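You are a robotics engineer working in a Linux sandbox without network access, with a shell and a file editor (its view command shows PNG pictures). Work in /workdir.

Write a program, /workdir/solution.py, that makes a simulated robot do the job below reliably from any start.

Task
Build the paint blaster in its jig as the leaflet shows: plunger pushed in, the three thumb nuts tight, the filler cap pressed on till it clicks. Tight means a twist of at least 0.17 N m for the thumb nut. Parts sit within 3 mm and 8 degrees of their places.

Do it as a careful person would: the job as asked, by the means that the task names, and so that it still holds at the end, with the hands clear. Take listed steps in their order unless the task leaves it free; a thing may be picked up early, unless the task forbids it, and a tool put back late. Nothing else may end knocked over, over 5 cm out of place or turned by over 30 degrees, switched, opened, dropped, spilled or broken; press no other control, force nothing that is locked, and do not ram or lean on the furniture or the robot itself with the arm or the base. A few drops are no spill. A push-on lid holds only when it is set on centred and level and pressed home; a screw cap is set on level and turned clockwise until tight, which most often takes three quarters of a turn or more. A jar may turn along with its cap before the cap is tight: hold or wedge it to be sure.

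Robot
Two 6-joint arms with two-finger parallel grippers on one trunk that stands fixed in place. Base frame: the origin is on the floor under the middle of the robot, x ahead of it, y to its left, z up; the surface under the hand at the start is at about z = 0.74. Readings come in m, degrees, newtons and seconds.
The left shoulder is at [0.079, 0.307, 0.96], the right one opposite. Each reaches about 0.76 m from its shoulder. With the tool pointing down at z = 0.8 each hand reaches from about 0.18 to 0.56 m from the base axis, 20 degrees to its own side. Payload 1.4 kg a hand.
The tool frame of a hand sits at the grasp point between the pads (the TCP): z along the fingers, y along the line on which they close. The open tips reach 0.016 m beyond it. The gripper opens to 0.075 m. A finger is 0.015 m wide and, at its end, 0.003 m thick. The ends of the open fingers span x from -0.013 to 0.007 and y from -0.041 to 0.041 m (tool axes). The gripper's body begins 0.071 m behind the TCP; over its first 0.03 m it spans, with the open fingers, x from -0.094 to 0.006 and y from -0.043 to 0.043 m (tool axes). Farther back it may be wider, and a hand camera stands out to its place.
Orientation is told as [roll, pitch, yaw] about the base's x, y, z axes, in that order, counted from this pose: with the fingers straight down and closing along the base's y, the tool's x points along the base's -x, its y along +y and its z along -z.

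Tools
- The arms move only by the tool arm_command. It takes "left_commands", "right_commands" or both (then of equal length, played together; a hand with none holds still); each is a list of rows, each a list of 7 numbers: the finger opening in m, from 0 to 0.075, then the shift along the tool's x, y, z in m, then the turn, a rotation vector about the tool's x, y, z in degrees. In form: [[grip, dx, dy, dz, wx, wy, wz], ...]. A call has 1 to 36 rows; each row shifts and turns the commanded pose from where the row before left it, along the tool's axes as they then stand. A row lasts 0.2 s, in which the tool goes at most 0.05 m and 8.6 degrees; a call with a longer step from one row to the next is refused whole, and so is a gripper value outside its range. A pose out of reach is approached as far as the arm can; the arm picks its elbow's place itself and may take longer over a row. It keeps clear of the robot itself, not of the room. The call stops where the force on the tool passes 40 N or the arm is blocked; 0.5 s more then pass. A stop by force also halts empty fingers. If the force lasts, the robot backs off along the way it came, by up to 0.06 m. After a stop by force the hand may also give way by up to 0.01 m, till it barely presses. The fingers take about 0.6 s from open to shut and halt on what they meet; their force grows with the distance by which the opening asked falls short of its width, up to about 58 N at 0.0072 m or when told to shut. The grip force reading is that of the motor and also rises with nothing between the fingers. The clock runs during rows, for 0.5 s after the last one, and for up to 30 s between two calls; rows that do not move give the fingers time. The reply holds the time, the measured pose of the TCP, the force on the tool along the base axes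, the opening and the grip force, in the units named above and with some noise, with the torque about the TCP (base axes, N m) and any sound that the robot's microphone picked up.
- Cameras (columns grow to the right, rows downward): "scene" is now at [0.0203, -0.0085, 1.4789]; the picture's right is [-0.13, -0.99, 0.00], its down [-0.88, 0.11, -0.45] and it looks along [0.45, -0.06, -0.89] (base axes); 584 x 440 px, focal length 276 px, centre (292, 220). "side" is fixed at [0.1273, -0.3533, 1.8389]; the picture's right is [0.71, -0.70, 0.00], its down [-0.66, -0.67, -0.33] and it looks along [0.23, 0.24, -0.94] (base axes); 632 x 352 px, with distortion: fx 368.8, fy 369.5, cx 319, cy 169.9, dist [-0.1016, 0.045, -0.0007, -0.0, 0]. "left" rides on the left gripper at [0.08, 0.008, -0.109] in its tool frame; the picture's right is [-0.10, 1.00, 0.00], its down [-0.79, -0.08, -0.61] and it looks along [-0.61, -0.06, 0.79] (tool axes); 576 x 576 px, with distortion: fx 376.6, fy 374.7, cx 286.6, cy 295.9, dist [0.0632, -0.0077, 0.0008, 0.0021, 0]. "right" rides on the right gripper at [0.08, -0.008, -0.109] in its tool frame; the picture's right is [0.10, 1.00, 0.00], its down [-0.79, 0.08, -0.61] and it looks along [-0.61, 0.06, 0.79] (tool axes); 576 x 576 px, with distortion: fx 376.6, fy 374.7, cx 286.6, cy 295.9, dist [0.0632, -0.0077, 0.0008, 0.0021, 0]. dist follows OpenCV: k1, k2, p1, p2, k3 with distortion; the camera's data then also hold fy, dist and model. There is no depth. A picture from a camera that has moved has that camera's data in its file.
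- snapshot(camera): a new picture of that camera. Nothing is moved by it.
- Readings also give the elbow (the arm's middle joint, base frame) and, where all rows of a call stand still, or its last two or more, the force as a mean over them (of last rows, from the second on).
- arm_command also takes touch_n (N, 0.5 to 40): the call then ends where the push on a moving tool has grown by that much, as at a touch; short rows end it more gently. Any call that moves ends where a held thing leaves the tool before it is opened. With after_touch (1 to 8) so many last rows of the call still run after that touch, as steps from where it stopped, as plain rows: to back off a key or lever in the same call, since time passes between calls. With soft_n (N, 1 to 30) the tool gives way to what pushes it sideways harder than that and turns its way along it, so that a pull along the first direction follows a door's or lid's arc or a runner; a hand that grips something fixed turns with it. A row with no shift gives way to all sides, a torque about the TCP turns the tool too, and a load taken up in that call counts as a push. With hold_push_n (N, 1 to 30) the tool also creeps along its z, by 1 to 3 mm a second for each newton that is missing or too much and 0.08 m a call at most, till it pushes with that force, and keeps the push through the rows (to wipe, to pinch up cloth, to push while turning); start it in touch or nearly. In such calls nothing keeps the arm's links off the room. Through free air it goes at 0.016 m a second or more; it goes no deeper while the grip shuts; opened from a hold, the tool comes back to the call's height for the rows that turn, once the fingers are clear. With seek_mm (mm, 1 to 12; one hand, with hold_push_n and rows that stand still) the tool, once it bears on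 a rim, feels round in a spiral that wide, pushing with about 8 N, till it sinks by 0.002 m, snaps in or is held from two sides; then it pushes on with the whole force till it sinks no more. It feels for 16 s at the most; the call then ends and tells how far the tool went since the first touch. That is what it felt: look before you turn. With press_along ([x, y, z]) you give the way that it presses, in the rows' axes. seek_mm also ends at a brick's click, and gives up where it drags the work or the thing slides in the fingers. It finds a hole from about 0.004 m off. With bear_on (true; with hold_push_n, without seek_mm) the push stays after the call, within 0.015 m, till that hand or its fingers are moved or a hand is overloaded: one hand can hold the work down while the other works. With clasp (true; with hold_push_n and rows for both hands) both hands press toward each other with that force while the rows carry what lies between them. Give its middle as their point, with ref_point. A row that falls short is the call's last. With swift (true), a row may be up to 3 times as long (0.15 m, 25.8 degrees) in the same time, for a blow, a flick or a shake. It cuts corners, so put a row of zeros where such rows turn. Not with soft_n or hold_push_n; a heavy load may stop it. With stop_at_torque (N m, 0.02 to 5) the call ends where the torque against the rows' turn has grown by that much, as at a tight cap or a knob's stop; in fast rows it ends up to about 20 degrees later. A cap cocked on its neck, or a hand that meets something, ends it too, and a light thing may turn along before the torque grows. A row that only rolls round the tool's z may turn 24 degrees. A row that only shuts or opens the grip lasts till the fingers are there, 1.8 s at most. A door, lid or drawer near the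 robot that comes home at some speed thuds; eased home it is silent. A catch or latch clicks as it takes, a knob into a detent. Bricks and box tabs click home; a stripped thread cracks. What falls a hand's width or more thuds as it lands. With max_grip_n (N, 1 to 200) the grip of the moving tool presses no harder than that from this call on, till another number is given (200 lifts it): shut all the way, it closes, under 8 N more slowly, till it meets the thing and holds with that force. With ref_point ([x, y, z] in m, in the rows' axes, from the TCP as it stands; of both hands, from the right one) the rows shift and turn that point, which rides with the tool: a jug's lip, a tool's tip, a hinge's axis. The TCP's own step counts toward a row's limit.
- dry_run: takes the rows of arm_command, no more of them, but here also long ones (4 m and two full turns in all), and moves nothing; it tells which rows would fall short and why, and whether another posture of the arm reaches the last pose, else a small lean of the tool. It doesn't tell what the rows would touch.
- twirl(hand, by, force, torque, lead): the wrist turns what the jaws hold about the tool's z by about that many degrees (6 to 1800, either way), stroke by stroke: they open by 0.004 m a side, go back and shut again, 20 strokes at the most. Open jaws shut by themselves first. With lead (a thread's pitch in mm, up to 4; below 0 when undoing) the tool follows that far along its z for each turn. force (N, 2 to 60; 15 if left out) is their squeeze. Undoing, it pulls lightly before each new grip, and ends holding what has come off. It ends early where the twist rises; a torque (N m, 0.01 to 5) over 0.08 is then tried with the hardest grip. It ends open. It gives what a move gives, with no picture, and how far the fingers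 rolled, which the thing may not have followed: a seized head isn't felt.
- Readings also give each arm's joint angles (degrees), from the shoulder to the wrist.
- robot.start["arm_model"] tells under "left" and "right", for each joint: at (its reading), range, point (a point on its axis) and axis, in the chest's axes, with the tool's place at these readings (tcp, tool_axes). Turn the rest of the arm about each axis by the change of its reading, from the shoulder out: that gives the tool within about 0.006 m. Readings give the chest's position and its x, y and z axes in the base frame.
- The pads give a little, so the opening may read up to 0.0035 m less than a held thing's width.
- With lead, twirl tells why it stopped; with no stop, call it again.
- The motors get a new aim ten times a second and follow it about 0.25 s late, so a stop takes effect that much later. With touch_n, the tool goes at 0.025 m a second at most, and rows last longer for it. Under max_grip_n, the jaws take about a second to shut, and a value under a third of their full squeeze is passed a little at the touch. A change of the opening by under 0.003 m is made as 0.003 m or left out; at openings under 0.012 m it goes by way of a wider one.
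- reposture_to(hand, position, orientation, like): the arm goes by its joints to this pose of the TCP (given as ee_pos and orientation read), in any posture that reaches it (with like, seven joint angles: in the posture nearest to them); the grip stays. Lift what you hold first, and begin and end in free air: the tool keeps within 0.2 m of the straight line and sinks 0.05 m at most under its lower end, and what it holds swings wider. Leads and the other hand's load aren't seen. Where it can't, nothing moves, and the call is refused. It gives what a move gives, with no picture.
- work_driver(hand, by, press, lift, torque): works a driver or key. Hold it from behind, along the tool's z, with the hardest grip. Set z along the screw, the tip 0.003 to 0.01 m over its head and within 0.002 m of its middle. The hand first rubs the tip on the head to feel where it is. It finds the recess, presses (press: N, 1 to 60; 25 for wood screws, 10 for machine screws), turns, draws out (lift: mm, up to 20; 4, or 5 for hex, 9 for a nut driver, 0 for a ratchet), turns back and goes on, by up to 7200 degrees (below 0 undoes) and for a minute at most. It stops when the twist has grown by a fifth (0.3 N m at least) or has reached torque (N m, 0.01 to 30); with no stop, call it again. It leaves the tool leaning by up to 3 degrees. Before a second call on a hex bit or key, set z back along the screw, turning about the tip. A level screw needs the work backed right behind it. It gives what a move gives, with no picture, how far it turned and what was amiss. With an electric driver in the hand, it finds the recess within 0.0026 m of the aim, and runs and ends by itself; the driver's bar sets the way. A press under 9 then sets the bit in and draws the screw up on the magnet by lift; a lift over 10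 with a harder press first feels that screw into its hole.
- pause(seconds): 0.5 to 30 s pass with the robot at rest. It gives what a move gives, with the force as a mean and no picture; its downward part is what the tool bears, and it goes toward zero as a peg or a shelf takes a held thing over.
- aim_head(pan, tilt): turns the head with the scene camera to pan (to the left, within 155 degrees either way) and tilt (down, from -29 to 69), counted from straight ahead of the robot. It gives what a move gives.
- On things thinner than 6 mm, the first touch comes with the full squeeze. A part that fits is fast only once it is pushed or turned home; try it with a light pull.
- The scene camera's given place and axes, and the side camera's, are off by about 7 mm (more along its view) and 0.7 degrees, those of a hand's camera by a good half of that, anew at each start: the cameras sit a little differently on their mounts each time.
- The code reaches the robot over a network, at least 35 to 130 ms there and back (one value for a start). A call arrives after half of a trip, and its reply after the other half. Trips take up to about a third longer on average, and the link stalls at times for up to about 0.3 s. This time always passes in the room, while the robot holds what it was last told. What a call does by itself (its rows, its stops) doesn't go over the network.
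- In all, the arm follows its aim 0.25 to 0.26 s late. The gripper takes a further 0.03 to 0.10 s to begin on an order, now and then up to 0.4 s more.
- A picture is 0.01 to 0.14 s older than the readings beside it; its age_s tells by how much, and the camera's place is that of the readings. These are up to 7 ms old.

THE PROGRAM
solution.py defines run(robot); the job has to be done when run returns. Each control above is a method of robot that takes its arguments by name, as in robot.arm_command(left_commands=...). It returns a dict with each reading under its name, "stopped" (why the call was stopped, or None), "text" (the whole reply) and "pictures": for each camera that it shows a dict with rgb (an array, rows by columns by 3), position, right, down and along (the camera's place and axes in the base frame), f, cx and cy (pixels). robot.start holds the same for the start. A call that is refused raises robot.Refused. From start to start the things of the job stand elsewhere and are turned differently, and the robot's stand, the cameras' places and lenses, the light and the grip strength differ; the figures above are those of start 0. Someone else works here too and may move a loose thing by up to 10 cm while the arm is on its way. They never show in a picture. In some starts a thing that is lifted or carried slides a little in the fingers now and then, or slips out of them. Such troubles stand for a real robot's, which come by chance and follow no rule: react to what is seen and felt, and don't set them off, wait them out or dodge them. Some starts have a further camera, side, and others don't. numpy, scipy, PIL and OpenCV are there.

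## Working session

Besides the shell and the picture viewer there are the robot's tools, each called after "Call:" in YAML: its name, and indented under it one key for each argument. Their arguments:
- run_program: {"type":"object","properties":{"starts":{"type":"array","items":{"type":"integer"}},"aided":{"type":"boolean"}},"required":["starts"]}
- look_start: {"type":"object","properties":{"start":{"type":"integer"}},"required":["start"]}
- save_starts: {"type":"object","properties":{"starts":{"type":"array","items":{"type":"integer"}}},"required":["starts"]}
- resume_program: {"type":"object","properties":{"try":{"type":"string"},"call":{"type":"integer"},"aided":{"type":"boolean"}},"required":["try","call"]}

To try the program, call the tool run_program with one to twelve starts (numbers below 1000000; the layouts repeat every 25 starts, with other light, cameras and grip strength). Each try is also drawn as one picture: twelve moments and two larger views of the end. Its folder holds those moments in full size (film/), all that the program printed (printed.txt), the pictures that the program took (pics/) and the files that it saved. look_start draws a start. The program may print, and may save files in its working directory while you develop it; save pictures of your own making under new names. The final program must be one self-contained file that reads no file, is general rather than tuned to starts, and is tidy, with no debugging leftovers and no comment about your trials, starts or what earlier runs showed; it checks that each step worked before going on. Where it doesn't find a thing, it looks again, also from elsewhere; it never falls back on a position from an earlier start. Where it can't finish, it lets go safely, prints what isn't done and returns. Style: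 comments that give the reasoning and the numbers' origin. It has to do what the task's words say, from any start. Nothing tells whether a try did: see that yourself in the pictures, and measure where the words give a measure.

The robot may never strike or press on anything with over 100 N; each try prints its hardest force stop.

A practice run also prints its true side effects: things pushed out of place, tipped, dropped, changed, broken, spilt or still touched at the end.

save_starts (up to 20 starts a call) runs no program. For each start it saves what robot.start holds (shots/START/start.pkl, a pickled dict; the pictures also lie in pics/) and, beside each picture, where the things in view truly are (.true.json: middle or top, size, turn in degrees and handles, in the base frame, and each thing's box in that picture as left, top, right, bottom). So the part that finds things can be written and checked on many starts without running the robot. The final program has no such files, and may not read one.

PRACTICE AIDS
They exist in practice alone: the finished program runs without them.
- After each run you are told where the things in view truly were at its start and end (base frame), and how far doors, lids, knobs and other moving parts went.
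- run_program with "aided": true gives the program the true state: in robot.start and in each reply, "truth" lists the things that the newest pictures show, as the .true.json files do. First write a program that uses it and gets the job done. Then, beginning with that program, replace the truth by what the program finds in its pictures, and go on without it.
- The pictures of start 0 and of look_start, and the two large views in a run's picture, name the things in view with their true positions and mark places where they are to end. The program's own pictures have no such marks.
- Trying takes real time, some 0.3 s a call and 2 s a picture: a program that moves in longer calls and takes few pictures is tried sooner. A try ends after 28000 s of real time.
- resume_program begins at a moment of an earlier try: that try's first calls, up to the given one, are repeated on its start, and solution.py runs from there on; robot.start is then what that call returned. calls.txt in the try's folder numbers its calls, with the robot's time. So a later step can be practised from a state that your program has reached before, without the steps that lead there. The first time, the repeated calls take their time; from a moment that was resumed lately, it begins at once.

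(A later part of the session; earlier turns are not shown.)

```bash
cd /workdir; ls; wc -l src/*; cat src/h_handle.py
```

```text
bak
dev
pics
runs
shots
solution.py
src
start0
tmp
   143 src/a_geom.py
   429 src/b_vision.py
   178 src/c_models.py
   254 src/d_arm.py
   236 src/e_bench.py
   208 src/f_find.py
   220 src/g_plan.py
   431 src/h_handle.py
    90 src/i_job.py
  2189 total
# ---------------------------------------------------------------------------------------------
# Taking and setting down. The arms yield by about 2.5 mm to a newton, so a few mm of overtravel
# are a light touch, and a part finds its way down a lead-in by itself.
# ---------------------------------------------------------------------------------------------
def approach(bench, part, arm, G, opening):
    """Brings the hand just above its pose G in the part's frame, and sees twice where the part is."""
    bench.make_way(arm)
    arm.opening = opening
    bench.travel(arm, shift(z=50) @ part.T @ G)
    for rise, reach in ((22, 12), (0, 4)):
        pic = bench.look(arm)
        # A part in the jig has just been seen from two sides, which is better than one look among the others.
        if not part.seated:
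            fit = refit(bench, pic, part, reach)
            say('take', part.kind.name, rise, fit.score, small(inv(part.T) @ blend([fit])))  # dev
            if fit.score < 0.3:
                raise Again(f'the {part.kind.name} is not where it was')
            part.put(blend([fit]))
            if arm.slack(part.T @ G) < -2.5:
                raise Replan(f'the {part.kind.name} is beyond this grasp')
        if rise:
            arm.move(shift(z=rise) @ part.T @ G)


def touch_down(bench, part, arm, G):
    """A touch on the flat top beside the part tells the hand's height better than the pictures do."""
    goal, fingers = part.T @ G, hand_shape(round(arm.width), 'fingers roots body')
    V = apply(goal, fingers.verts)
    tips = V[V[:, 2] < V[:, 2].min() + 0.5]
    under = floor(np.vstack([tips + d for d in (4 * X, 4 * Y, -4 * X, -4 * Y)]), bench.bodies())
    down = shift(z=under.max() - tips[0, 2]) @ goal
    if np.ptp(under) > 1 or clearance((fingers, shift(z=3) @ down), bench.bodies()) < 2:
        return
    for depth in (6, 13):
        arm.move(shift(z=-depth) @ down, mm=5, free=False)
        # Friction alone holds the hand up to 3 mm above its aim.
        if (miss := arm.tool[2, 3] - down[2, 3]) > 3 - depth:
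            break
    # The lowest part is 11 mm high.
    if miss > 9:
        raise Again('the fingers came down on something')
    before = arm.tool
    arm.touched(under.max())
    # The part was seen from the hand, so it shifts with it.
    part.put(shift(*(arm.tool - before)[:3, 3]) @ part.T)


def take(bench, part, hold):
    """Grips the part. Its pose in the tool frame is kept as arm.held."""
    arm, grasp, kind = hold.arm, hold.grasp, part.kind
    G = inv(part.T) @ hold.T @ grasp.T
    approach(bench, part, arm, G, grasp.opening(hold.spare))
    bench.misses[arm, grasp] += 1
    touch_down(bench, part, arm, G)
    goal = part.T @ G
    for _ in range(3):
        arm.move(goal, mm=10)
        say('at', small(inv(goal) @ arm.tool))  # dev
        if abs(arm.tool[2, 3] - goal[2, 3]) < 1.2 and abs((inv(goal) @ arm.tool)[0, 3]) < 2.5:
            break
    if arm.tool[2, 3] > goal[2, 3] + 3.5:
        raise Again(f'the fingers came down on the {kind.name}')
    if kind is TANK and grasp.width < 20:
        # The filler neck is only 6 mm high, so the tips are set right down on the tank beside it.
        arm.move(grasp.opening(8), shift(z=-4) @ goal, mm=4, free=False)
        say('at', small(inv(goal) @ arm.tool), arm.force)  # dev
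    arm.fingers(0, max_grip_n=kind.squeeze)
    say('width', arm.width, grasp.width)  # dev
    # The opening reads up to 3.5 mm less than the thing is wide.
    if abs(arm.width - grasp.width + 1) > 4:
        raise Again(f'the fingers missed the {kind.name}')
    bench.misses[arm, grasp] -= 1
    # The fingers centre and square the part between them; along the pads it stays where it lay.
    error = untwist(inv(arm.tool) @ goal) * (1, 0, 1, 0.5, 1, 0.5)
    arm.load, arm.grasp, arm.held = part, grasp, twist(error) @ inv(grasp.T)
    part.seated = False


def lift(bench, arm):
    arm.move(shift(z=30) @ arm.tool)
    check_load(bench, arm, fresh=True)


def check_load(bench, arm, fresh=False):
    """Sees how the load lies in the fingers.

    The first view has the plainest background; later ones replace it only if the load has slid,
    and never for the spring, through which the background shows.
    """
    part = arm.load
    if not arm.holding:
        raise Again(f'the {part.kind.name} has slipped out')
    pic = bench.look(arm)
    tool = pic.cam @ inv(arm.seat())
    if fresh or not part.kind.shape.rough:
        frame = flat(*tool[:3, 3], yaw_of(tool @ turn(Z, 90)) + 90)
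        others = [pic.hand] + bench.bodies(but=part)
        near, wide = (Fit(pic, part.kind.shape, tool @ arm.held, spread_of((mm, 0.7, mm / 1.5), (0.3, pitch, 1.5)),
                          reach, others, frame) for mm, pitch, reach in ((1.5, 0.05, 5), (4, 2, 16)))
        say('held', near.score, small(inv(frame) @ blend([near]) @ inv(tool @ arm.held) @ frame), wide.score, small(inv(frame) @ blend([wide]) @ inv(tool @ arm.held) @ frame), arm.width, pic.fixed)  # dev
        fit = wide if wide.score > near.score + 0.1 else near
        T = blend([fit])
        if fit.score > 0.3 and (fresh or fit is wide or gap(T, tool @ arm.held)[0] > 1.5):
            arm.held = inv(tool) @ T
    part.T = tool @ arm.held


def let_go(arm, spare):
    # The strain is taken out of the arm first, or the hand would jump as the fingers open.
    start, width = arm.tool, arm.width
    arm.move(start, free=False)
    for rise in (3, 5, 7, 10, 14):
        arm.fingers(width + spare + 1)
        if arm.width > min(width + 2.5, WIDE - 3):
            break
        # Tips that are stuck in a pocket would lift the shell by it. Shut, they come out with the part.
        say('STUCK', arm.width, width)  # dev
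        arm.fingers(0)
        arm.move(shift(z=rise) @ start, free=False)
    arm.load, arm.opening = None, min(width + spare + 1, WIDE)
    arm.move(shift(z=45) @ arm.tool)


def lay_down(bench, part, hold):
    arm = hold.arm
    bench.travel(arm, shift(z=20) @ hold.T @ inv(arm.held))
    check_load(bench, arm)
    arm.move(hold.T @ inv(arm.held), mm=6, push=-2 * Z)
    say('laid', small(inv(hold.T) @ arm.tool @ arm.held), arm.force)  # dev
    part.level = TABLE
    part.put(arm.tool @ arm.held)
    let_go(arm, hold.spare)


def nudge(bench, part):
    """Slides the part over the table to where it is easier to take."""
    if bench.on_jig(part.kind, part.T):
        raise Again(f'the {part.kind.name} lies on the jig where no hand can take it')
    arm, T, opening, path = plan_nudge(bench, part)
    G = inv(part.T) @ T
    approach(bench, part, arm, G, opening)
    touch_down(bench, part, arm, G)
    T = part.T @ G
    arm.move(T, mm=8, free=False)
    if opening:
        arm.fingers(0, max_grip_n=20)
    arm.move([M @ T for M in path], mm=10, degrees=5, free=False)
    part.T = path[-1] @ part.T
    if opening:
        arm.fingers(max(opening, arm.width + 10))
    arm.move(shift(z=45) @ arm.tool)


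def hover(bench, arm, T, rim):
    """Brings the load by sight to 3 mm above the rim that it would land on if it missed T."""
    bench.travel(arm, shift(z=rim + 25) @ T @ inv(arm.held))
    check_load(bench, arm)
    T = shift(z=rim + 3) @ T
    for _ in range(3):
        arm.move(T @ inv(arm.held), mm=10)
        check_load(bench, arm)
        say('off', small(inv(T) @ arm.load.T))  # dev
        if np.linalg.norm((arm.load.T - T)[:2, 3]) < 2.5:
            break


def offset(arm, T):
    """Where the load is, seen from the pose T."""
    return (inv(T) @ arm.tool @ arm.held)[:3, 3]


def ring(radius, u=X, v=Y):
    """Shifts that go once and a little more round a circle and end at its middle."""
    return [shift(*radius * (u * np.cos(a) + v * np.sin(a))) for a in np.arange(15) * np.pi / 6] + [np.eye(4)]


def feel_in(arm, T, enough, radii=(2, 3.5, 5, 6.5, 8)):
    """Lowers the load to T; where it lands on a rim, it is slid round in widening circles.

    The joints' friction swallows the first 3 mm of a circle. Gives the height that is left.
    """
    radii, goal = list(radii), T @ inv(arm.held)
    while (before := offset(arm, T)[2]) > enough:
        arm.move(shift(z=max(before - 6, -3)) @ goal, mm=2.5, free=False)
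        say('down', small(inv(T) @ arm.tool @ arm.held), arm.force)  # dev
        if (height := offset(arm, T)[2]) > max(before - 1.5, enough):
            if not radii:
                break
            arm.move([shift(z=height - 1) @ S @ goal for S in ring(radii.pop(0))], mm=2.5, push=-1.5 * Z)
            say('ring', radii, small(inv(T) @ arm.tool @ arm.held), arm.force)  # dev
    return offset(arm, T)[2]


# ---------------------------------------------------------------------------------------------
# Fitting. Each routine starts with the part in the hand and ends with the hand clear above it.
# ---------------------------------------------------------------------------------------------
def drop_in(bench, arm, T):
    kind = arm.load.kind
    hover(bench, arm, T, kind.rim)
    # The height is felt to about 1 mm, so in the shallowest pockets the search is kept short.
    height = feel_in(arm, T, min(kind.rim / 2, 2.5), (2, 3.5, 5, 6.5, 8) if kind.rim > 4 else (2, 3.5, 5))
    if height > 3.5:
        raise Again(f'the {kind.name} does not go down')
    # The trigger is free to swing on its pin, 3 degrees toward its spring and 12 away; it is left on the safe side.
    T = T @ turn(Z, 2 * (kind is TRIGGER))
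    # A tube that still feels high may have gone in with one end only; a stroke along it lets the other follow.
    along = T[:3, 0] * (4 if kind in (CYLINDER, BARREL) and height > 1.2 else 1)
    arm.move([shift(z=height - 1) @ S @ T @ inv(arm.held) for S in ring(1.5, along, T[:3, 1])], mm=2.5, push=-3 * Z)
    say('push', small(inv(T) @ arm.tool @ arm.held), arm.force)  # dev
    let_go(arm, 4)


def slide(arm, T):
    """Slides the plunger along the bore to T, 3.5 mm short of where it would bottom. Gives the way that is left.

    The hand aims a little low all the way: a rod that rides high lifts the cylinder out of its pocket.
    """
    lead, radii, low = 0.0, [2, 3.5, 5], shift(z=-2) @ T
    with contextlib.suppress(Again):
        for _ in range(14):
            left = offset(arm, T)[0]
            say('slide', small(inv(T) @ arm.tool @ arm.held), arm.force)  # dev
            if abs(left) < 0.8:
                break
            arm.move(low @ shift(max(left - 14, lead)) @ inv(arm.held), mm=4, free=False)
            now = offset(arm, T)[0]
            if now < 5:
                lead = np.clip(lead - 0.7 * now, -6, 6)
            elif now > left - 3:
                # The tip has met the cylinder's face beside the bore.
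                if not radii:
                    break
                path = [low @ shift(now - 5) @ S @ inv(arm.held) for S in ring(radii.pop(0), Y, Z)]
                arm.move(path, mm=2.5, free=False)
    arm.load.T, arm.load.seated = T @ shift(offset(arm, T)[0]), True
    return offset(arm, T)[0]


def slide_in(bench, arm, T):
    """The plunger is laid into the muzzle's notch, which guides it into the bore."""
    plunger = arm.load
    hover(bench, arm, T @ shift(STROKE), PLUNGER.rim)
    feel_in(arm, T @ shift(STROKE), 1.5, (2, 3.5))
    if slide(arm, T) > 5 and arm.holding:
        plunger.seated = False
        arm.move(T @ shift(STROKE) @ inv(arm.held), mm=6, free=False)
        raise Again('the plunger does not go in')
    let_go(arm, 10)
    trim(bench, plunger)


def screw_on(bench, arm, T):
    """Runs a nut down its stud stroke by stroke and tightens it."""
    def arc(start, end, aside=Z):
        angles = np.linspace(start, end, int(abs(start - end) / 10) + 2)
        return [T @ turn(Z, a) @ shift(*aside) @ inv(arm.held) for a in angles]

    def stroke(*legs, **options):
        """Gives the twist on the nut and where the pads' middle is from it; they roll off it if it stands."""
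        with contextlib.suppress(Again):
            arm.move(*legs, free=False, **options)
        moment = arm.moment + np.cross(arm.tool[:3, 3] - T[:3, 3], arm.force) / 1000
        say('nut', small(inv(T) @ arm.tool @ arm.held), arm.force, moment, arm.width, lead)  # dev
        return moment[2], -(inv(arm.tool @ arm.held) @ T)[:3, 3]

    def regrip(start, end, *more, force):
        """The open hand swings back and shuts again. It aims beside the nut by as much as it used to lag."""
        nonlocal lead
        torque, off = stroke(width + 14, arc(start, end, Z + lead), 0, *more, degrees=24, swift=True, max_grip_n=force)
        if abs(off[0]) < 10:
            lead = np.clip(lead - np.clip(0.5 * (off - Z), -1.5, 1.5), (-5, 0, -3), (5, 0, 1))
        return torque, off[0]

    # The nut drops over the stud's end and meets the thread 9 mm above its seat.
    top = shift(z=9) @ T @ turn(Z, SWING)
    hover(bench, arm, top, NUT.rim - 9)
    if feel_in(arm, top, 2) > 3:
        raise Again('the thumb nut does not go on its stud')
    width, at, lead, free, firm = arm.width, -SWING, np.zeros(3), [], 0
    stroke(arc(SWING, at, 8 * Z), push=-2 * Z)
    # However the nut was held so far, from now on it belongs in the middle of the pads.
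    arm.load, arm.held = None, inv(arm.grasp.T)
    # The 9 mm take some 19 strokes of 120 degrees. They are fast till the nut shows signs of standing.
    for _ in range(21):
        torque, off = regrip(at, SWING, arc(SWING, -SWING), force=30)
        free.append(torque)
        if len(free) > 14 and (torque - np.median(free) > 0.14 or abs(off) > 5):
            break
        if len(free) < 4 and arm.width < width / 2:
            raise Again('the thumb nut has come off its stud')
    # The twist reads true to about 0.05 N m, so it has to read 0.21 three times. The pads slip at
    # about 0.01 N m for each N of grip, which keeps the thread safe. They hold better on some
    # turns of the knurl than on others, so each new grip begins at another angle.
    for k in range(30):
        at, before = SWING - 7.5 * (k % 4), at
        if abs(regrip(before, at, force=min(36 + 2 * k, 56))[1]) > 4:
            continue
        for at in np.arange(at - 15, -SWING - 1, -15):
            torque, off = stroke(arc(at + 15, at))
            firm += torque - np.median(free) > 0.21 and arm.width > width / 2
            if firm == 3:
                say('TIGHT', len(free), k)  # dev
                return let_go(arm, 14)
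            if abs(off[0]) > 6:
                break
    raise Failed('a thumb nut does not get tight')


def press_on(bench, arm, T):
    """Sets the cap on the tank's neck and presses, harder and harder, till the microphone hears it snap."""
    hover(bench, arm, T, CAP.rim)
    height = feel_in(arm, T, 4)
    if height > 5:
        raise Again('the filler cap does not go on')
    arm.heard = ''
    # The pads carry about as much as they grip, and the robot stops a push at 40 N.
    arm.fingers(0, max_grip_n=55)
    for force in (12, 18, 24, 30, 35, 40, 45):
        # The robot may cut a hard push short; what counts is the sound.
        with contextlib.suppress(Again):
            arm.move(shift(z=height) @ T @ inv(arm.held), push=-force * Z)
        say('press', force, small(inv(T) @ arm.tool @ arm.held), arm.force, arm.heard)  # dev
        if 'snap' in arm.heard or 'click' in arm.heard:
            arm.move(T @ inv(arm.held), free=False)
            return let_go(arm, 8)
    raise Again('the filler cap does not click')


# ---------------------------------------------------------------------------------------------
# Checking what has been fitted.
# ---------------------------------------------------------------------------------------------
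def presence(bench, pic, part):
    """The share of the part's pixels whose hue is nearer to its own than to that of what lies behind it."""
    px = pic.pixels(apply(part.T, part.kind.shape.skin))
    px = px[pic.inside(px)][:2000]
    if not len(px):
        return 0.0
    bodies = [(shape, inv(pic.cam) @ T) for shape, T in [part.body, pic.hand] + bench.bodies(but=part)]
    here, gone = (tones(0.6 * PAINT_RGB[cast(some, pic.rays(px))[2]])[:, 1:] for some in (bodies, bodies[1:]))
    seen, change = tones(sample(pic.layer(0.6), px[None])[0])[:, 1:], here - gone
    telling = np.linalg.norm(change, axis=1) > 0.3
    return (((seen - (here + gone) / 2) * change).sum(1)[telling] > 0).sum() / (telling.sum() + 1)


def misplaced(bench, arm, part, limit):
    """Where the seated part is seen, if its views agree that it is that many mm or 6 degrees off; else None."""
    kind, T, seen = part.kind, part.T, []
    middle = T @ shift(*kind.shape.middle)
    for angle in (0, 50, -50):
        pic = bench.visit(arm, middle[:3, 3], 200, angle) if angle else bench.look(arm)
        if not pic:
            continue
        fit = Fit(pic, kind.shape, T, spread_of((3, 3, 0.3), (2, 2, 4)), 11, [pic.hand] + bench.bodies(but=part), middle)
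        off = untwist(inv(middle) @ fit.T @ inv(T) @ middle)
        say('RESULT', kind.name, fit.score, presence(bench, pic, part), off * (1, 1, 1, 57.3, 57.3, 57.3), pic.fixed)  # dev
        # An empty pocket has much the same outline as its part, and scores up to 0.4.
        if presence(bench, pic, part) > 0.5 or fit.score > 0.5:
            seen.append([*off[:2], np.degrees(off[5])])
            x, y, turned = np.mean(seen, axis=0)
            if np.hypot(x, y) < limit and abs(turned) < 6:
                return None
    if not seen or np.hypot(x, y) > 6:
        raise Again(f'the {kind.name} is not in its place')
    return middle @ flat(x, y, 0, turned) @ inv(middle) @ T


def handiest(bench, part, T):
    return min(holds(bench, part, T, seated=True).values(), key=lambda h: h.cost + h.grasp.cost, default=None)


def set_right(bench, arm, part):
    """Takes a seated part again and sets it in anew, twice at the most, while it is seen out of place."""
    # The spring's outline is vague by 3 mm.
    T, limit = part.T, 4.5 if part.kind is SPRING else 2.6
    for more in (0, 0.4, 1.2):
        seen = misplaced(bench, arm, part, limit + more)
        if seen is None or more > 1 or not (hold := handiest(bench, part, T)):
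            return seen is None
        say('REDO', part.kind.name)  # dev
        arm, part.T = hold.arm, seen
        take(bench, part, Hold(arm, hold.grasp, seen @ inv(T) @ hold.T, 9))
        lift(bench, arm)
        drop_in(bench, arm, hold.T)
        part.T, part.seated = T, True


def see_depth(bench, plunger):
    """Sees from the side how far the plunger has slid. It also rolls onto a flat of its 12-sided rod.

    Glare on the knob shifts its edges by a mm in one view, and the other way in a view 25 degrees round.
    """
    knob, seen = plunger.T @ shift(*PLUNGER.patch), []
    arm = bench.nearest(knob[:3, 3])
    for angle in np.array([0, 25, -25]) - arm.bearing(knob[:3, 3]):
        if len(seen) < 2 and (pic := bench.visit(arm, knob[:3, 3], 200, angle)):
            fit = Fit(pic, KNOB, plunger.T, spread_of((4, 0.5, 0.3), (8, 0.3, 0.5)), 16,
                      [pic.hand] + bench.bodies(but=plunger), knob)
            say('DEPTH', fit.score, apply(inv(bench.jig) @ fit.T, PLUNGER.patch)[0] - 39.6, pic.fixed)  # dev
            if fit.score > 0.2:
                seen.append(apply(inv(knob) @ fit.T, PLUNGER.patch)[0])
    if not seen:
        raise Again('the plunger is not to be seen in its place')
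    plunger.T = plunger.T @ shift(np.mean(seen))


def trim(bench, plunger, limit=1.5):
    """Slides the plunger to its seat again, thrice at the most, while it is seen that many mm off."""
    seat = bench.jig @ PLUNGER.seats[0]
    for more in (0, 0.3, 0.6, 1):
        see_depth(bench, plunger)
        right = gap(seat, plunger.T)[0] < limit + more
        if right or more == 1 or not (hold := handiest(bench, plunger, seat)):
            return right
        say('REDO plunger', hold.arm.name, hold.grasp.lean)  # dev
        with contextlib.suppress(Again):
            take(bench, plunger, Hold(hold.arm, hold.grasp, plunger.T, 10))
            slide(hold.arm, seat)
        let_go(hold.arm, max(hold.grasp.opening(8) - hold.arm.width, 3))


def set_in(bench, part, hold):
    """Fits the part that the hand holds, and checks it. Nut and cap tell by feel and sound."""
    special = {PLUNGER: slide_in, NUT: screw_on, CAP: press_on}.get(part.kind)
    part.level = None
    (special or drop_in)(bench, hold.arm, hold.T)
    if not part.seated:
        part.T, part.seated = hold.T, True
    if not special and not set_right(bench, hold.arm, part):
        print(f'The {part.kind.name} may not sit quite right.')
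    if part.kind is COVER:
        bench.landmark = SHUT
```

```bash
cd /workdir; cat src/g_plan.py src/i_job.py
```

```text
# ---------------------------------------------------------------------------------------------
# Planning grasps. Pointing down, a hand reaches only 490 mm from its foot, and parts lie up to
# 700 away; so the fingers may lean about the line on which they close, which leaves the pads flat.
# ---------------------------------------------------------------------------------------------
LEANS = (0, 10, 20, 28, 35, 41, 46, -12, -24)      # beyond 46 degrees the camera meets the table
STROKE = 48.0       # the plunger is laid into the muzzle's notch with its tip 5 mm short of the cylinder
SWING = 60.0        # the hand swings this many degrees to either side as it turns a nut


class Grasp:
    """A way to hold a part: T is the tool's pose in the part's frame, pivot the middle between the pads."""

    def __init__(self, kind, grip, yaw, lean, along):
        x, y, _, self.width, tips, bear, _ = grip
        T = tool_at((0, 0, 0), 0, lean)
        pad = apply(T, [(u, 0, z) for z in np.arange(16, -9, -1.0)
                        for u in np.arange(6, np.interp(-z, (-16, 8), (-4.9, -26.7)), -1.0)])
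        bearing = pad[pad[:, 2] - pad[:, 2].min() < 2 * (bear - tips)]
        self.pivot = flat(x, y, tips, yaw) @ shift(along)
        self.T = self.pivot @ shift(-bearing[:, 0].mean(), 0, -pad[:, 2].min()) @ T
        self.cost = (lean / 32) ** 2 + abs(along) / 40 + 0.5 * kind.grips.index(grip) + 0.2 * (lean < 0)
        self.lean = lean  # dev

    def opening(self, spare):
        return min(self.width + spare, WIDE)


@functools.cache
def grasps_of(kind):
    """The grasps in which the open fingers touch no other piece of the part, nor the camera the table."""
    grasps = [Grasp(kind, grip, yaw, lean, along) for grip in kind.grips for lean in LEANS for along in grip[6]
              for yaw in (range(0, kind.period or 1, 20) if grip[2] is None else (grip[2] - 90, grip[2] + 90))]
    return [g for g in grasps if clearance((hand_shape(round(g.opening(6))), g.T), [(kind.shape, np.eye(4))]) >= 1
            and lowest([(hand_shape(0, 'body wrist'), g.T)]) > 10]


def alike(kind, T):
    """The poses in which a part fills the same space as at T."""
    return np.array([T @ turn(Z, a) for a in range(0, 360, kind.period or 15)])


def strain(arm, T):
    """A cost for working at each of the poses and 50 mm above it; infinite out of reach."""
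    slack = np.minimum(arm.slack(T), arm.slack(shift(z=50) @ T))
    return np.where(slack < 0, np.inf, 1.5 * np.maximum(0.0, 1 - slack / 14) ** 2)


class Hold:
    """An arm with a grasp on a part at T, and how much wider than the part the fingers may open there."""

    def __init__(self, arm, grasp, T, spare, cost=0.0):
        self.arm, self.grasp, self.T, self.spare, self.cost = arm, grasp, T, spare, cost


def stations(kind):
    """The poses that a part passes in the jig, seen from its seat."""
    if kind is PLUNGER:
        return np.array([shift(STROKE), np.eye(4)])
    if kind is NUT:
        return np.array([turn(Z, a) for a in np.linspace(SWING, -SWING, 5)])
    return np.eye(4)[None]


def holds(bench, part, T, seated=False, among=None):
    """The cheapest hold on the part at T for each pair of arm and grasp that has one."""
    kind, found = part.kind, {}
    path, turned = stations(kind) if seated else np.eye(4)[None], alike(kind, T)
    # In the jig the fingers only have to let go; on the table they need room for error.
    openings = [(0, 14 if kind is NUT else 4, 0)] if seated else [(0, 22, 4), (0.3, 14, 3), (0.7, 9, 1), (2.5, 6, 0)]
    for arm, grasp in among or [(a, g) for a in bench.arms for g in grasps_of(kind)]:
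        costs, best = strain(arm, turned[:, None] @ path @ grasp.T).max(1) + bench.misses[arm, grasp], np.inf
        for k in np.argsort(costs):
            for extra, spare, need in openings:
                if costs[k] + extra < best:
                    room = min(bench.room(arm, S, grasp.opening(spare), part) for S in turned[k] @ path @ grasp.T)
                    cost = costs[k] + extra + max(0, 3 - room) / 4
                    if room >= need and cost < best:
                        # An awkward grasp matters more in the jig than on the table.
                        best, found[arm, grasp] = cost, Hold(arm, grasp, turned[k], spare, cost + seated * grasp.cost / 2)
    return found


def free_spots(bench, part):
    """Places on the table with room round them."""
    spots = apply(bench.jig, [(x, y, -BOARD) for x in range(-400, 621, 20) for y in range(-130, 231, 20)])
    room = np.min([-shape.depth_of(apply(inv(T), spots + (0, 0, 4)))
                   for shape, T in bench.bodies(but=part) + [bench.leaflet]], axis=0)
    return spots[room > 0.4 * part.kind.shape.radius + 26]


def staging(bench, part, takings, seatings):
    """The cheapest way to lay the part down where it can be taken for its seat: (cost, taking, laying)."""
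    def various(holds):
        """The cheapest of each arm, lean and direction."""
        ranked = sorted(holds, key=lambda h: -h.cost - h.grasp.cost)
        best = {(h.arm, *np.round(h.grasp.T[:3, :3], 2).flat): h for h in ranked}
        return sorted(best.values(), key=lambda h: h.cost + h.grasp.cost)[:40]

    kind, firsts, ends = part.kind, various(takings.values()), various(seatings.values())
    if not firsts:
        return np.inf, None, None
    # The arm that seats the part may also take it in another way and turn it once more.
    if ends[0].arm is not firsts[0].arm:
        ends += various([Hold(ends[0].arm, g, None, 0, ends[0].cost + ends[0].grasp.cost + 1.5) for g in grasps_of(kind)])
    spots = np.array([shift(*spot) for spot in free_spots(bench, part)]).reshape(-1, 1, 4, 4)
    places = spots @ np.array([turn(Z, a) for a in range(0, 360, 20)]) @ shift(*-kind.shape.middle[:2]) @ kind.lies
    lay = np.dstack([strain(h.arm, places @ inv(part.T) @ h.T @ h.grasp.T) + h.cost + h.grasp.cost / 2 for h in firsts])
    retake = np.dstack([strain(h.arm, places @ h.grasp.T) + h.cost + h.grasp.cost for h in ends])
    retake = retake if kind.period else retake.min(1, keepdims=True).repeat(places.shape[1], 1)
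    # Short ways are best, and the hand is cramped within 300 mm of the robot's middle.
    way = np.linalg.norm(spots[..., :3, 3] - part.middle, axis=-1) / 1500 + np.maximum(300 - spots[..., 0, 3], 0) / 100
    costs, best = way + lay.min(2) + retake.min(2), (np.inf, None, None)
    for k in zip(*np.unravel_index(np.argsort(costs, None)[:1500], costs.shape)):
        if costs[k] >= best[0] - 0.1:
            break
        first, end = firsts[lay[k].argmin()], ends[retake[k].argmin()]
        laid = places[k] @ inv(part.T) @ first.T
        if (bench.space(part, places[k]) >= 13
                and bench.room(first.arm, laid @ first.grasp.T, first.grasp.opening(14), part) >= 4):
            for then in holds(bench, part, places[k], among=[(end.arm, end.grasp)]).values():
                if costs[k] + then.cost / 2 < best[0]:
                    best = costs[k] + then.cost / 2, first, Hold(first.arm, first.grasp, laid, 14)
    return best


def plan(bench, part, seatings):
    """(cost, taking, setting down): straight to the part's seat, or first to a handier place on the table."""
    takings = holds(bench, part, part.T)
    best = min([(takings[key].cost + end.cost + end.grasp.cost, takings[key], end)
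                for key, end in seatings.items() if key in takings], key=lambda p: p[0], default=(np.inf, None, None))
    # Laying a part down and taking it again is as much trouble as a lean of 40 degrees.
    if best[0] > min(h.cost + h.grasp.cost for h in seatings.values()) + 1.6:
        cost, first, end = staging(bench, part, takings, seatings)
        if cost + 1.5 < best[0]:
            return cost + 1.5, first, end
    return best


# ---------------------------------------------------------------------------------------------
# A part that no hand can take is first slid over the table: pinched askew, or pulled with the
# tips of the shut fingers, which reach about 50 mm farther than any grasp.
# ---------------------------------------------------------------------------------------------
def handiness(bench, part, T):
    """About how many degrees the joints have to spare in the handiest grasp; steep ones count most."""
    grasps = grasps_of(part.kind)
    tools, costs = alike(part.kind, T)[:, None] @ np.array([g.T for g in grasps]), np.array([g.cost for g in grasps])
    cramped = max(300 - apply(T, part.kind.shape.middle)[0], 0) / 4
    return max((np.minimum(arm.slack(tools), 15) - 6 * costs).max() for arm in bench.arms) - cramped


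def feasible(bench, part, tools, openings, costs):
    """The cheapest few (arm, tool pose, opening) with which a hand comes down clear of everything."""
    costs = np.array([costs + strain(arm, tools) for arm in bench.arms])
    found = []
    for a, k in zip(*np.unravel_index(np.argsort(costs, None)[:3000], costs.shape)):
        if costs[a, k] == np.inf or len(found) == 12:
            break
        hand = hand_shape(round(openings[k])), tools[k]
        if (clearance(hand, [part.body]) >= 2 and lowest([hand]) > TABLE + 1
                and bench.room(bench.arms[a], tools[k], openings[k], part) >= 3):
            found.append((bench.arms[a], tools[k], openings[k]))
    return found


def pinches(bench, part):
    """Grasps turned about the vertical, and tilted about the pads' width with the lower finger kept up."""
    found = []
    for grasp in grasps_of(part.kind):
        for skew in (0, 20, -20, 40, -40) if part.kind.period else (0,):
            opening = min((grasp.width + 12 * abs(np.sin(np.radians(skew)))) / np.cos(np.radians(skew)) + 14, WIDE)
            for tilt in (0, 12, -12):
                G = grasp.pivot @ turn(Z, skew) @ turn(X, tilt) @ inv(grasp.pivot) @ grasp.T
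                G = shift(z=max(2 - lowest([(hand_shape(round(opening), 'fingers'), G)]), 0)) @ G
                found += [(T @ G, opening, grasp.cost + abs(skew) / 30 + abs(tilt) / 12) for T in alike(part.kind, part.T)]
    return feasible(bench, part, *map(np.array, zip(*found)))


def hooks(bench, part, way):
    """The shut fingers just behind an edge that lets them push the part that way."""
    steps = np.arange(-part.kind.shape.radius - 5, part.kind.shape.radius + 5, 4)
    grid = part.middle + [(x, y, 0) for x in steps for y in steps]
    edge = floor(grid + 6 * way, bench.bodies())
    grid[:, 2] = np.maximum(floor(grid, bench.bodies()) + 2.5, edge - 7)
    grid = grid[(edge > grid[:, 2] + 4) & (edge > floor(grid + 6 * way, bench.bodies(but=part)))]
    # A push far from the middle mostly turns the part.
    aside = np.abs((grid - part.middle) @ np.cross(Z, way)) / 8
    tools, costs = [], []
    for yaw, lean, roll in itertools.product(range(-180, 180, 30), (0, 20, 35, 46), (0, 20, -20, 35, -35, 45, -45, 54, -54)):
        T = tool_at((0, 0, 0), yaw, lean, roll)
        V = apply(T, hand_shape(0).verts)
        tip = V[V[:, 2] < V[:, 2].min() + 0.5].mean(0)
        if lowest([(hand_shape(0, 'body wrist'), T)]) > tip[2] + 6:
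            for behind in (4, 9, 15):
                tools += [shift(*p) @ T for p in grid - behind * way - tip]
                costs += list(aside + behind / 10 + (np.degrees(np.arccos(-T[2, 2])) / 35) ** 2)
    return feasible(bench, part, np.array(tools), np.zeros(len(tools)), np.array(costs)) if tools else []


def plan_nudge(bench, part):
    """(arm, tool pose, opening, the motions that the part goes through) for the most helpful nudge."""
    def motions(heading, far, angle):
        way = apply(turn(Z, heading), X)
        return [shift(*part.middle + share * far * way) @ turn(Z, share * angle) @ shift(*-part.middle)
                for share in np.linspace(0, 1, 6)[1:]]

    def gain(move):
        return handiness(bench, part, motions(*move)[-1] @ part.T) - move[1] / 50 - abs(move[2]) / 40 - now

    pinched, need, now = pinches(bench, part), min(9, bench.space(part, part.T)), handiness(bench, part, part.T)
    hooked = functools.cache(lambda heading: hooks(bench, part, apply(turn(Z, heading), X)))
    moves = [(heading, far, angle) for heading in range(0, 360, 30) for far in (0, 30, 60, 100) if far or not heading
             for angle in ((0, 25, -25, 50, -50) if pinched and part.kind.period else (0,)) if far or angle]
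    for move in sorted(moves, key=gain, reverse=True):
        path = motions(*move)
        if all(bench.space(part, M @ part.T) >= need for M in path):
            for arm, T, opening in pinched or hooked(move[0]):
                if all(strain(arm, M @ T) < np.inf and bench.room(arm, M @ T, opening, part) >= 3 for M in path):
                    say('nudge', part.kind.name, move, gain(move), opening)  # dev
                    return arm, T, opening, path
    raise Again(f'the {part.kind.name} is out of reach')
# ---------------------------------------------------------------------------------------------
# The job.
# ---------------------------------------------------------------------------------------------
def free_hands(bench):
    """Lays down what a hand still holds, and brings both hands up clear."""
    for arm in bench.arms:
        if part := arm.load:
            part.T = arm.tool @ arm.held
        if arm.holding:
            arm.move(shift(z=40) @ arm.tool, free=False)
            part.T = arm.tool @ arm.held
            mine = {(arm, arm.grasp): Hold(arm, arm.grasp, part.T, 14)}
            if laying := staging(bench, part, mine, mine)[2]:
                lay_down(bench, part, laying)
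        elif part:
            # What has slipped out lies somewhere below.
            part.T = shift(z=floor(part.middle[None], bench.stands)[0] - lowest([part.body])) @ part.T
        if arm.load or lowest([(hand_shape(round(arm.width)), arm.tool)]) < CRUISE - 5:
            let_go(arm, 10)


def install(bench, kind, seat):
    """Brings a part of that kind to its seat, whatever has to be looked for or tried again on the way."""
    doubtful, trouble = None, False
    for _ in range(14):
        try:
            if trouble:
                free_hands(bench)
            if doubtful or not bench.loose(kind):
                locate(bench, kind, doubtful)
            doubtful, trouble = None, False
            seatings = holds(bench, bench.loose(kind)[0], seat, seated=True)
            if not seatings:
                raise Failed(f'no hand can set the {kind.name} in its place')
            (_, first, end), part = min(((plan(bench, p, seatings), p) for p in bench.loose(kind)), key=lambda v: v[0][0])
            doubtful = part
            if first is None:
                nudge(bench, part)
                continue
            say('PLAN', kind.name, first.arm.name, first.grasp.lean, first.grasp.width, end in seatings.values())  # dev
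            take(bench, part, first)
            lift(bench, first.arm)
            if end in seatings.values():
                return set_in(bench, part, end)
            lay_down(bench, part, end)
            doubtful = None
        except Again as why:
            print(f'{kind.name}: {why}; trying again')
            say('AGAIN', kind.name, why)  # dev
            doubtful, trouble = None if isinstance(why, Replan) else doubtful, True
    raise Failed(f'the {kind.name} could not be fitted')


def mind_plunger(bench, limit):
    """The plunger runs free in its bore, and wanders by a mm or two as a nut is turned."""
    try:
        return trim(bench, next(p for p in bench.parts if p.kind is PLUNGER and p.seated), limit)
    except Again as why:
        print(f'plunger: {why}')
        return False


def run(robot):
    bench = Bench(robot)
    steps = [(kind, kind.seats[ORDER[:i].count(kind)]) for i, kind in enumerate(ORDER)]
    pushed_in = False
    try:
        for arm in bench.arms:
            bench.park(arm)
        bench.find_jig()
        survey(bench, ORDER)
        while steps:
            keep_state(bench, 14 - len(steps))  # dev
            kind, seat = steps[0]
            install(bench, kind, bench.jig @ seat)
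            steps.pop(0)
            if kind in (COVER, NUT, CAP):
                pushed_in = mind_plunger(bench, 1.5 if steps else 2.0)
    except (Again, Failed, robot.Refused) as why:
        print(f'Stopped: {why}')
    try:
        free_hands(bench)
        for arm in bench.arms:
            bench.park(arm)
    except (Again, robot.Refused) as why:
        print(f'The hands could not be drawn back: {why}')
    if steps:
        print('Not fitted: ' + ', '.join(kind.name for kind, _ in steps))
    else:
        print('The blaster is built.' if pushed_in else 'All parts are fitted, but the plunger is not at its depth.')
```

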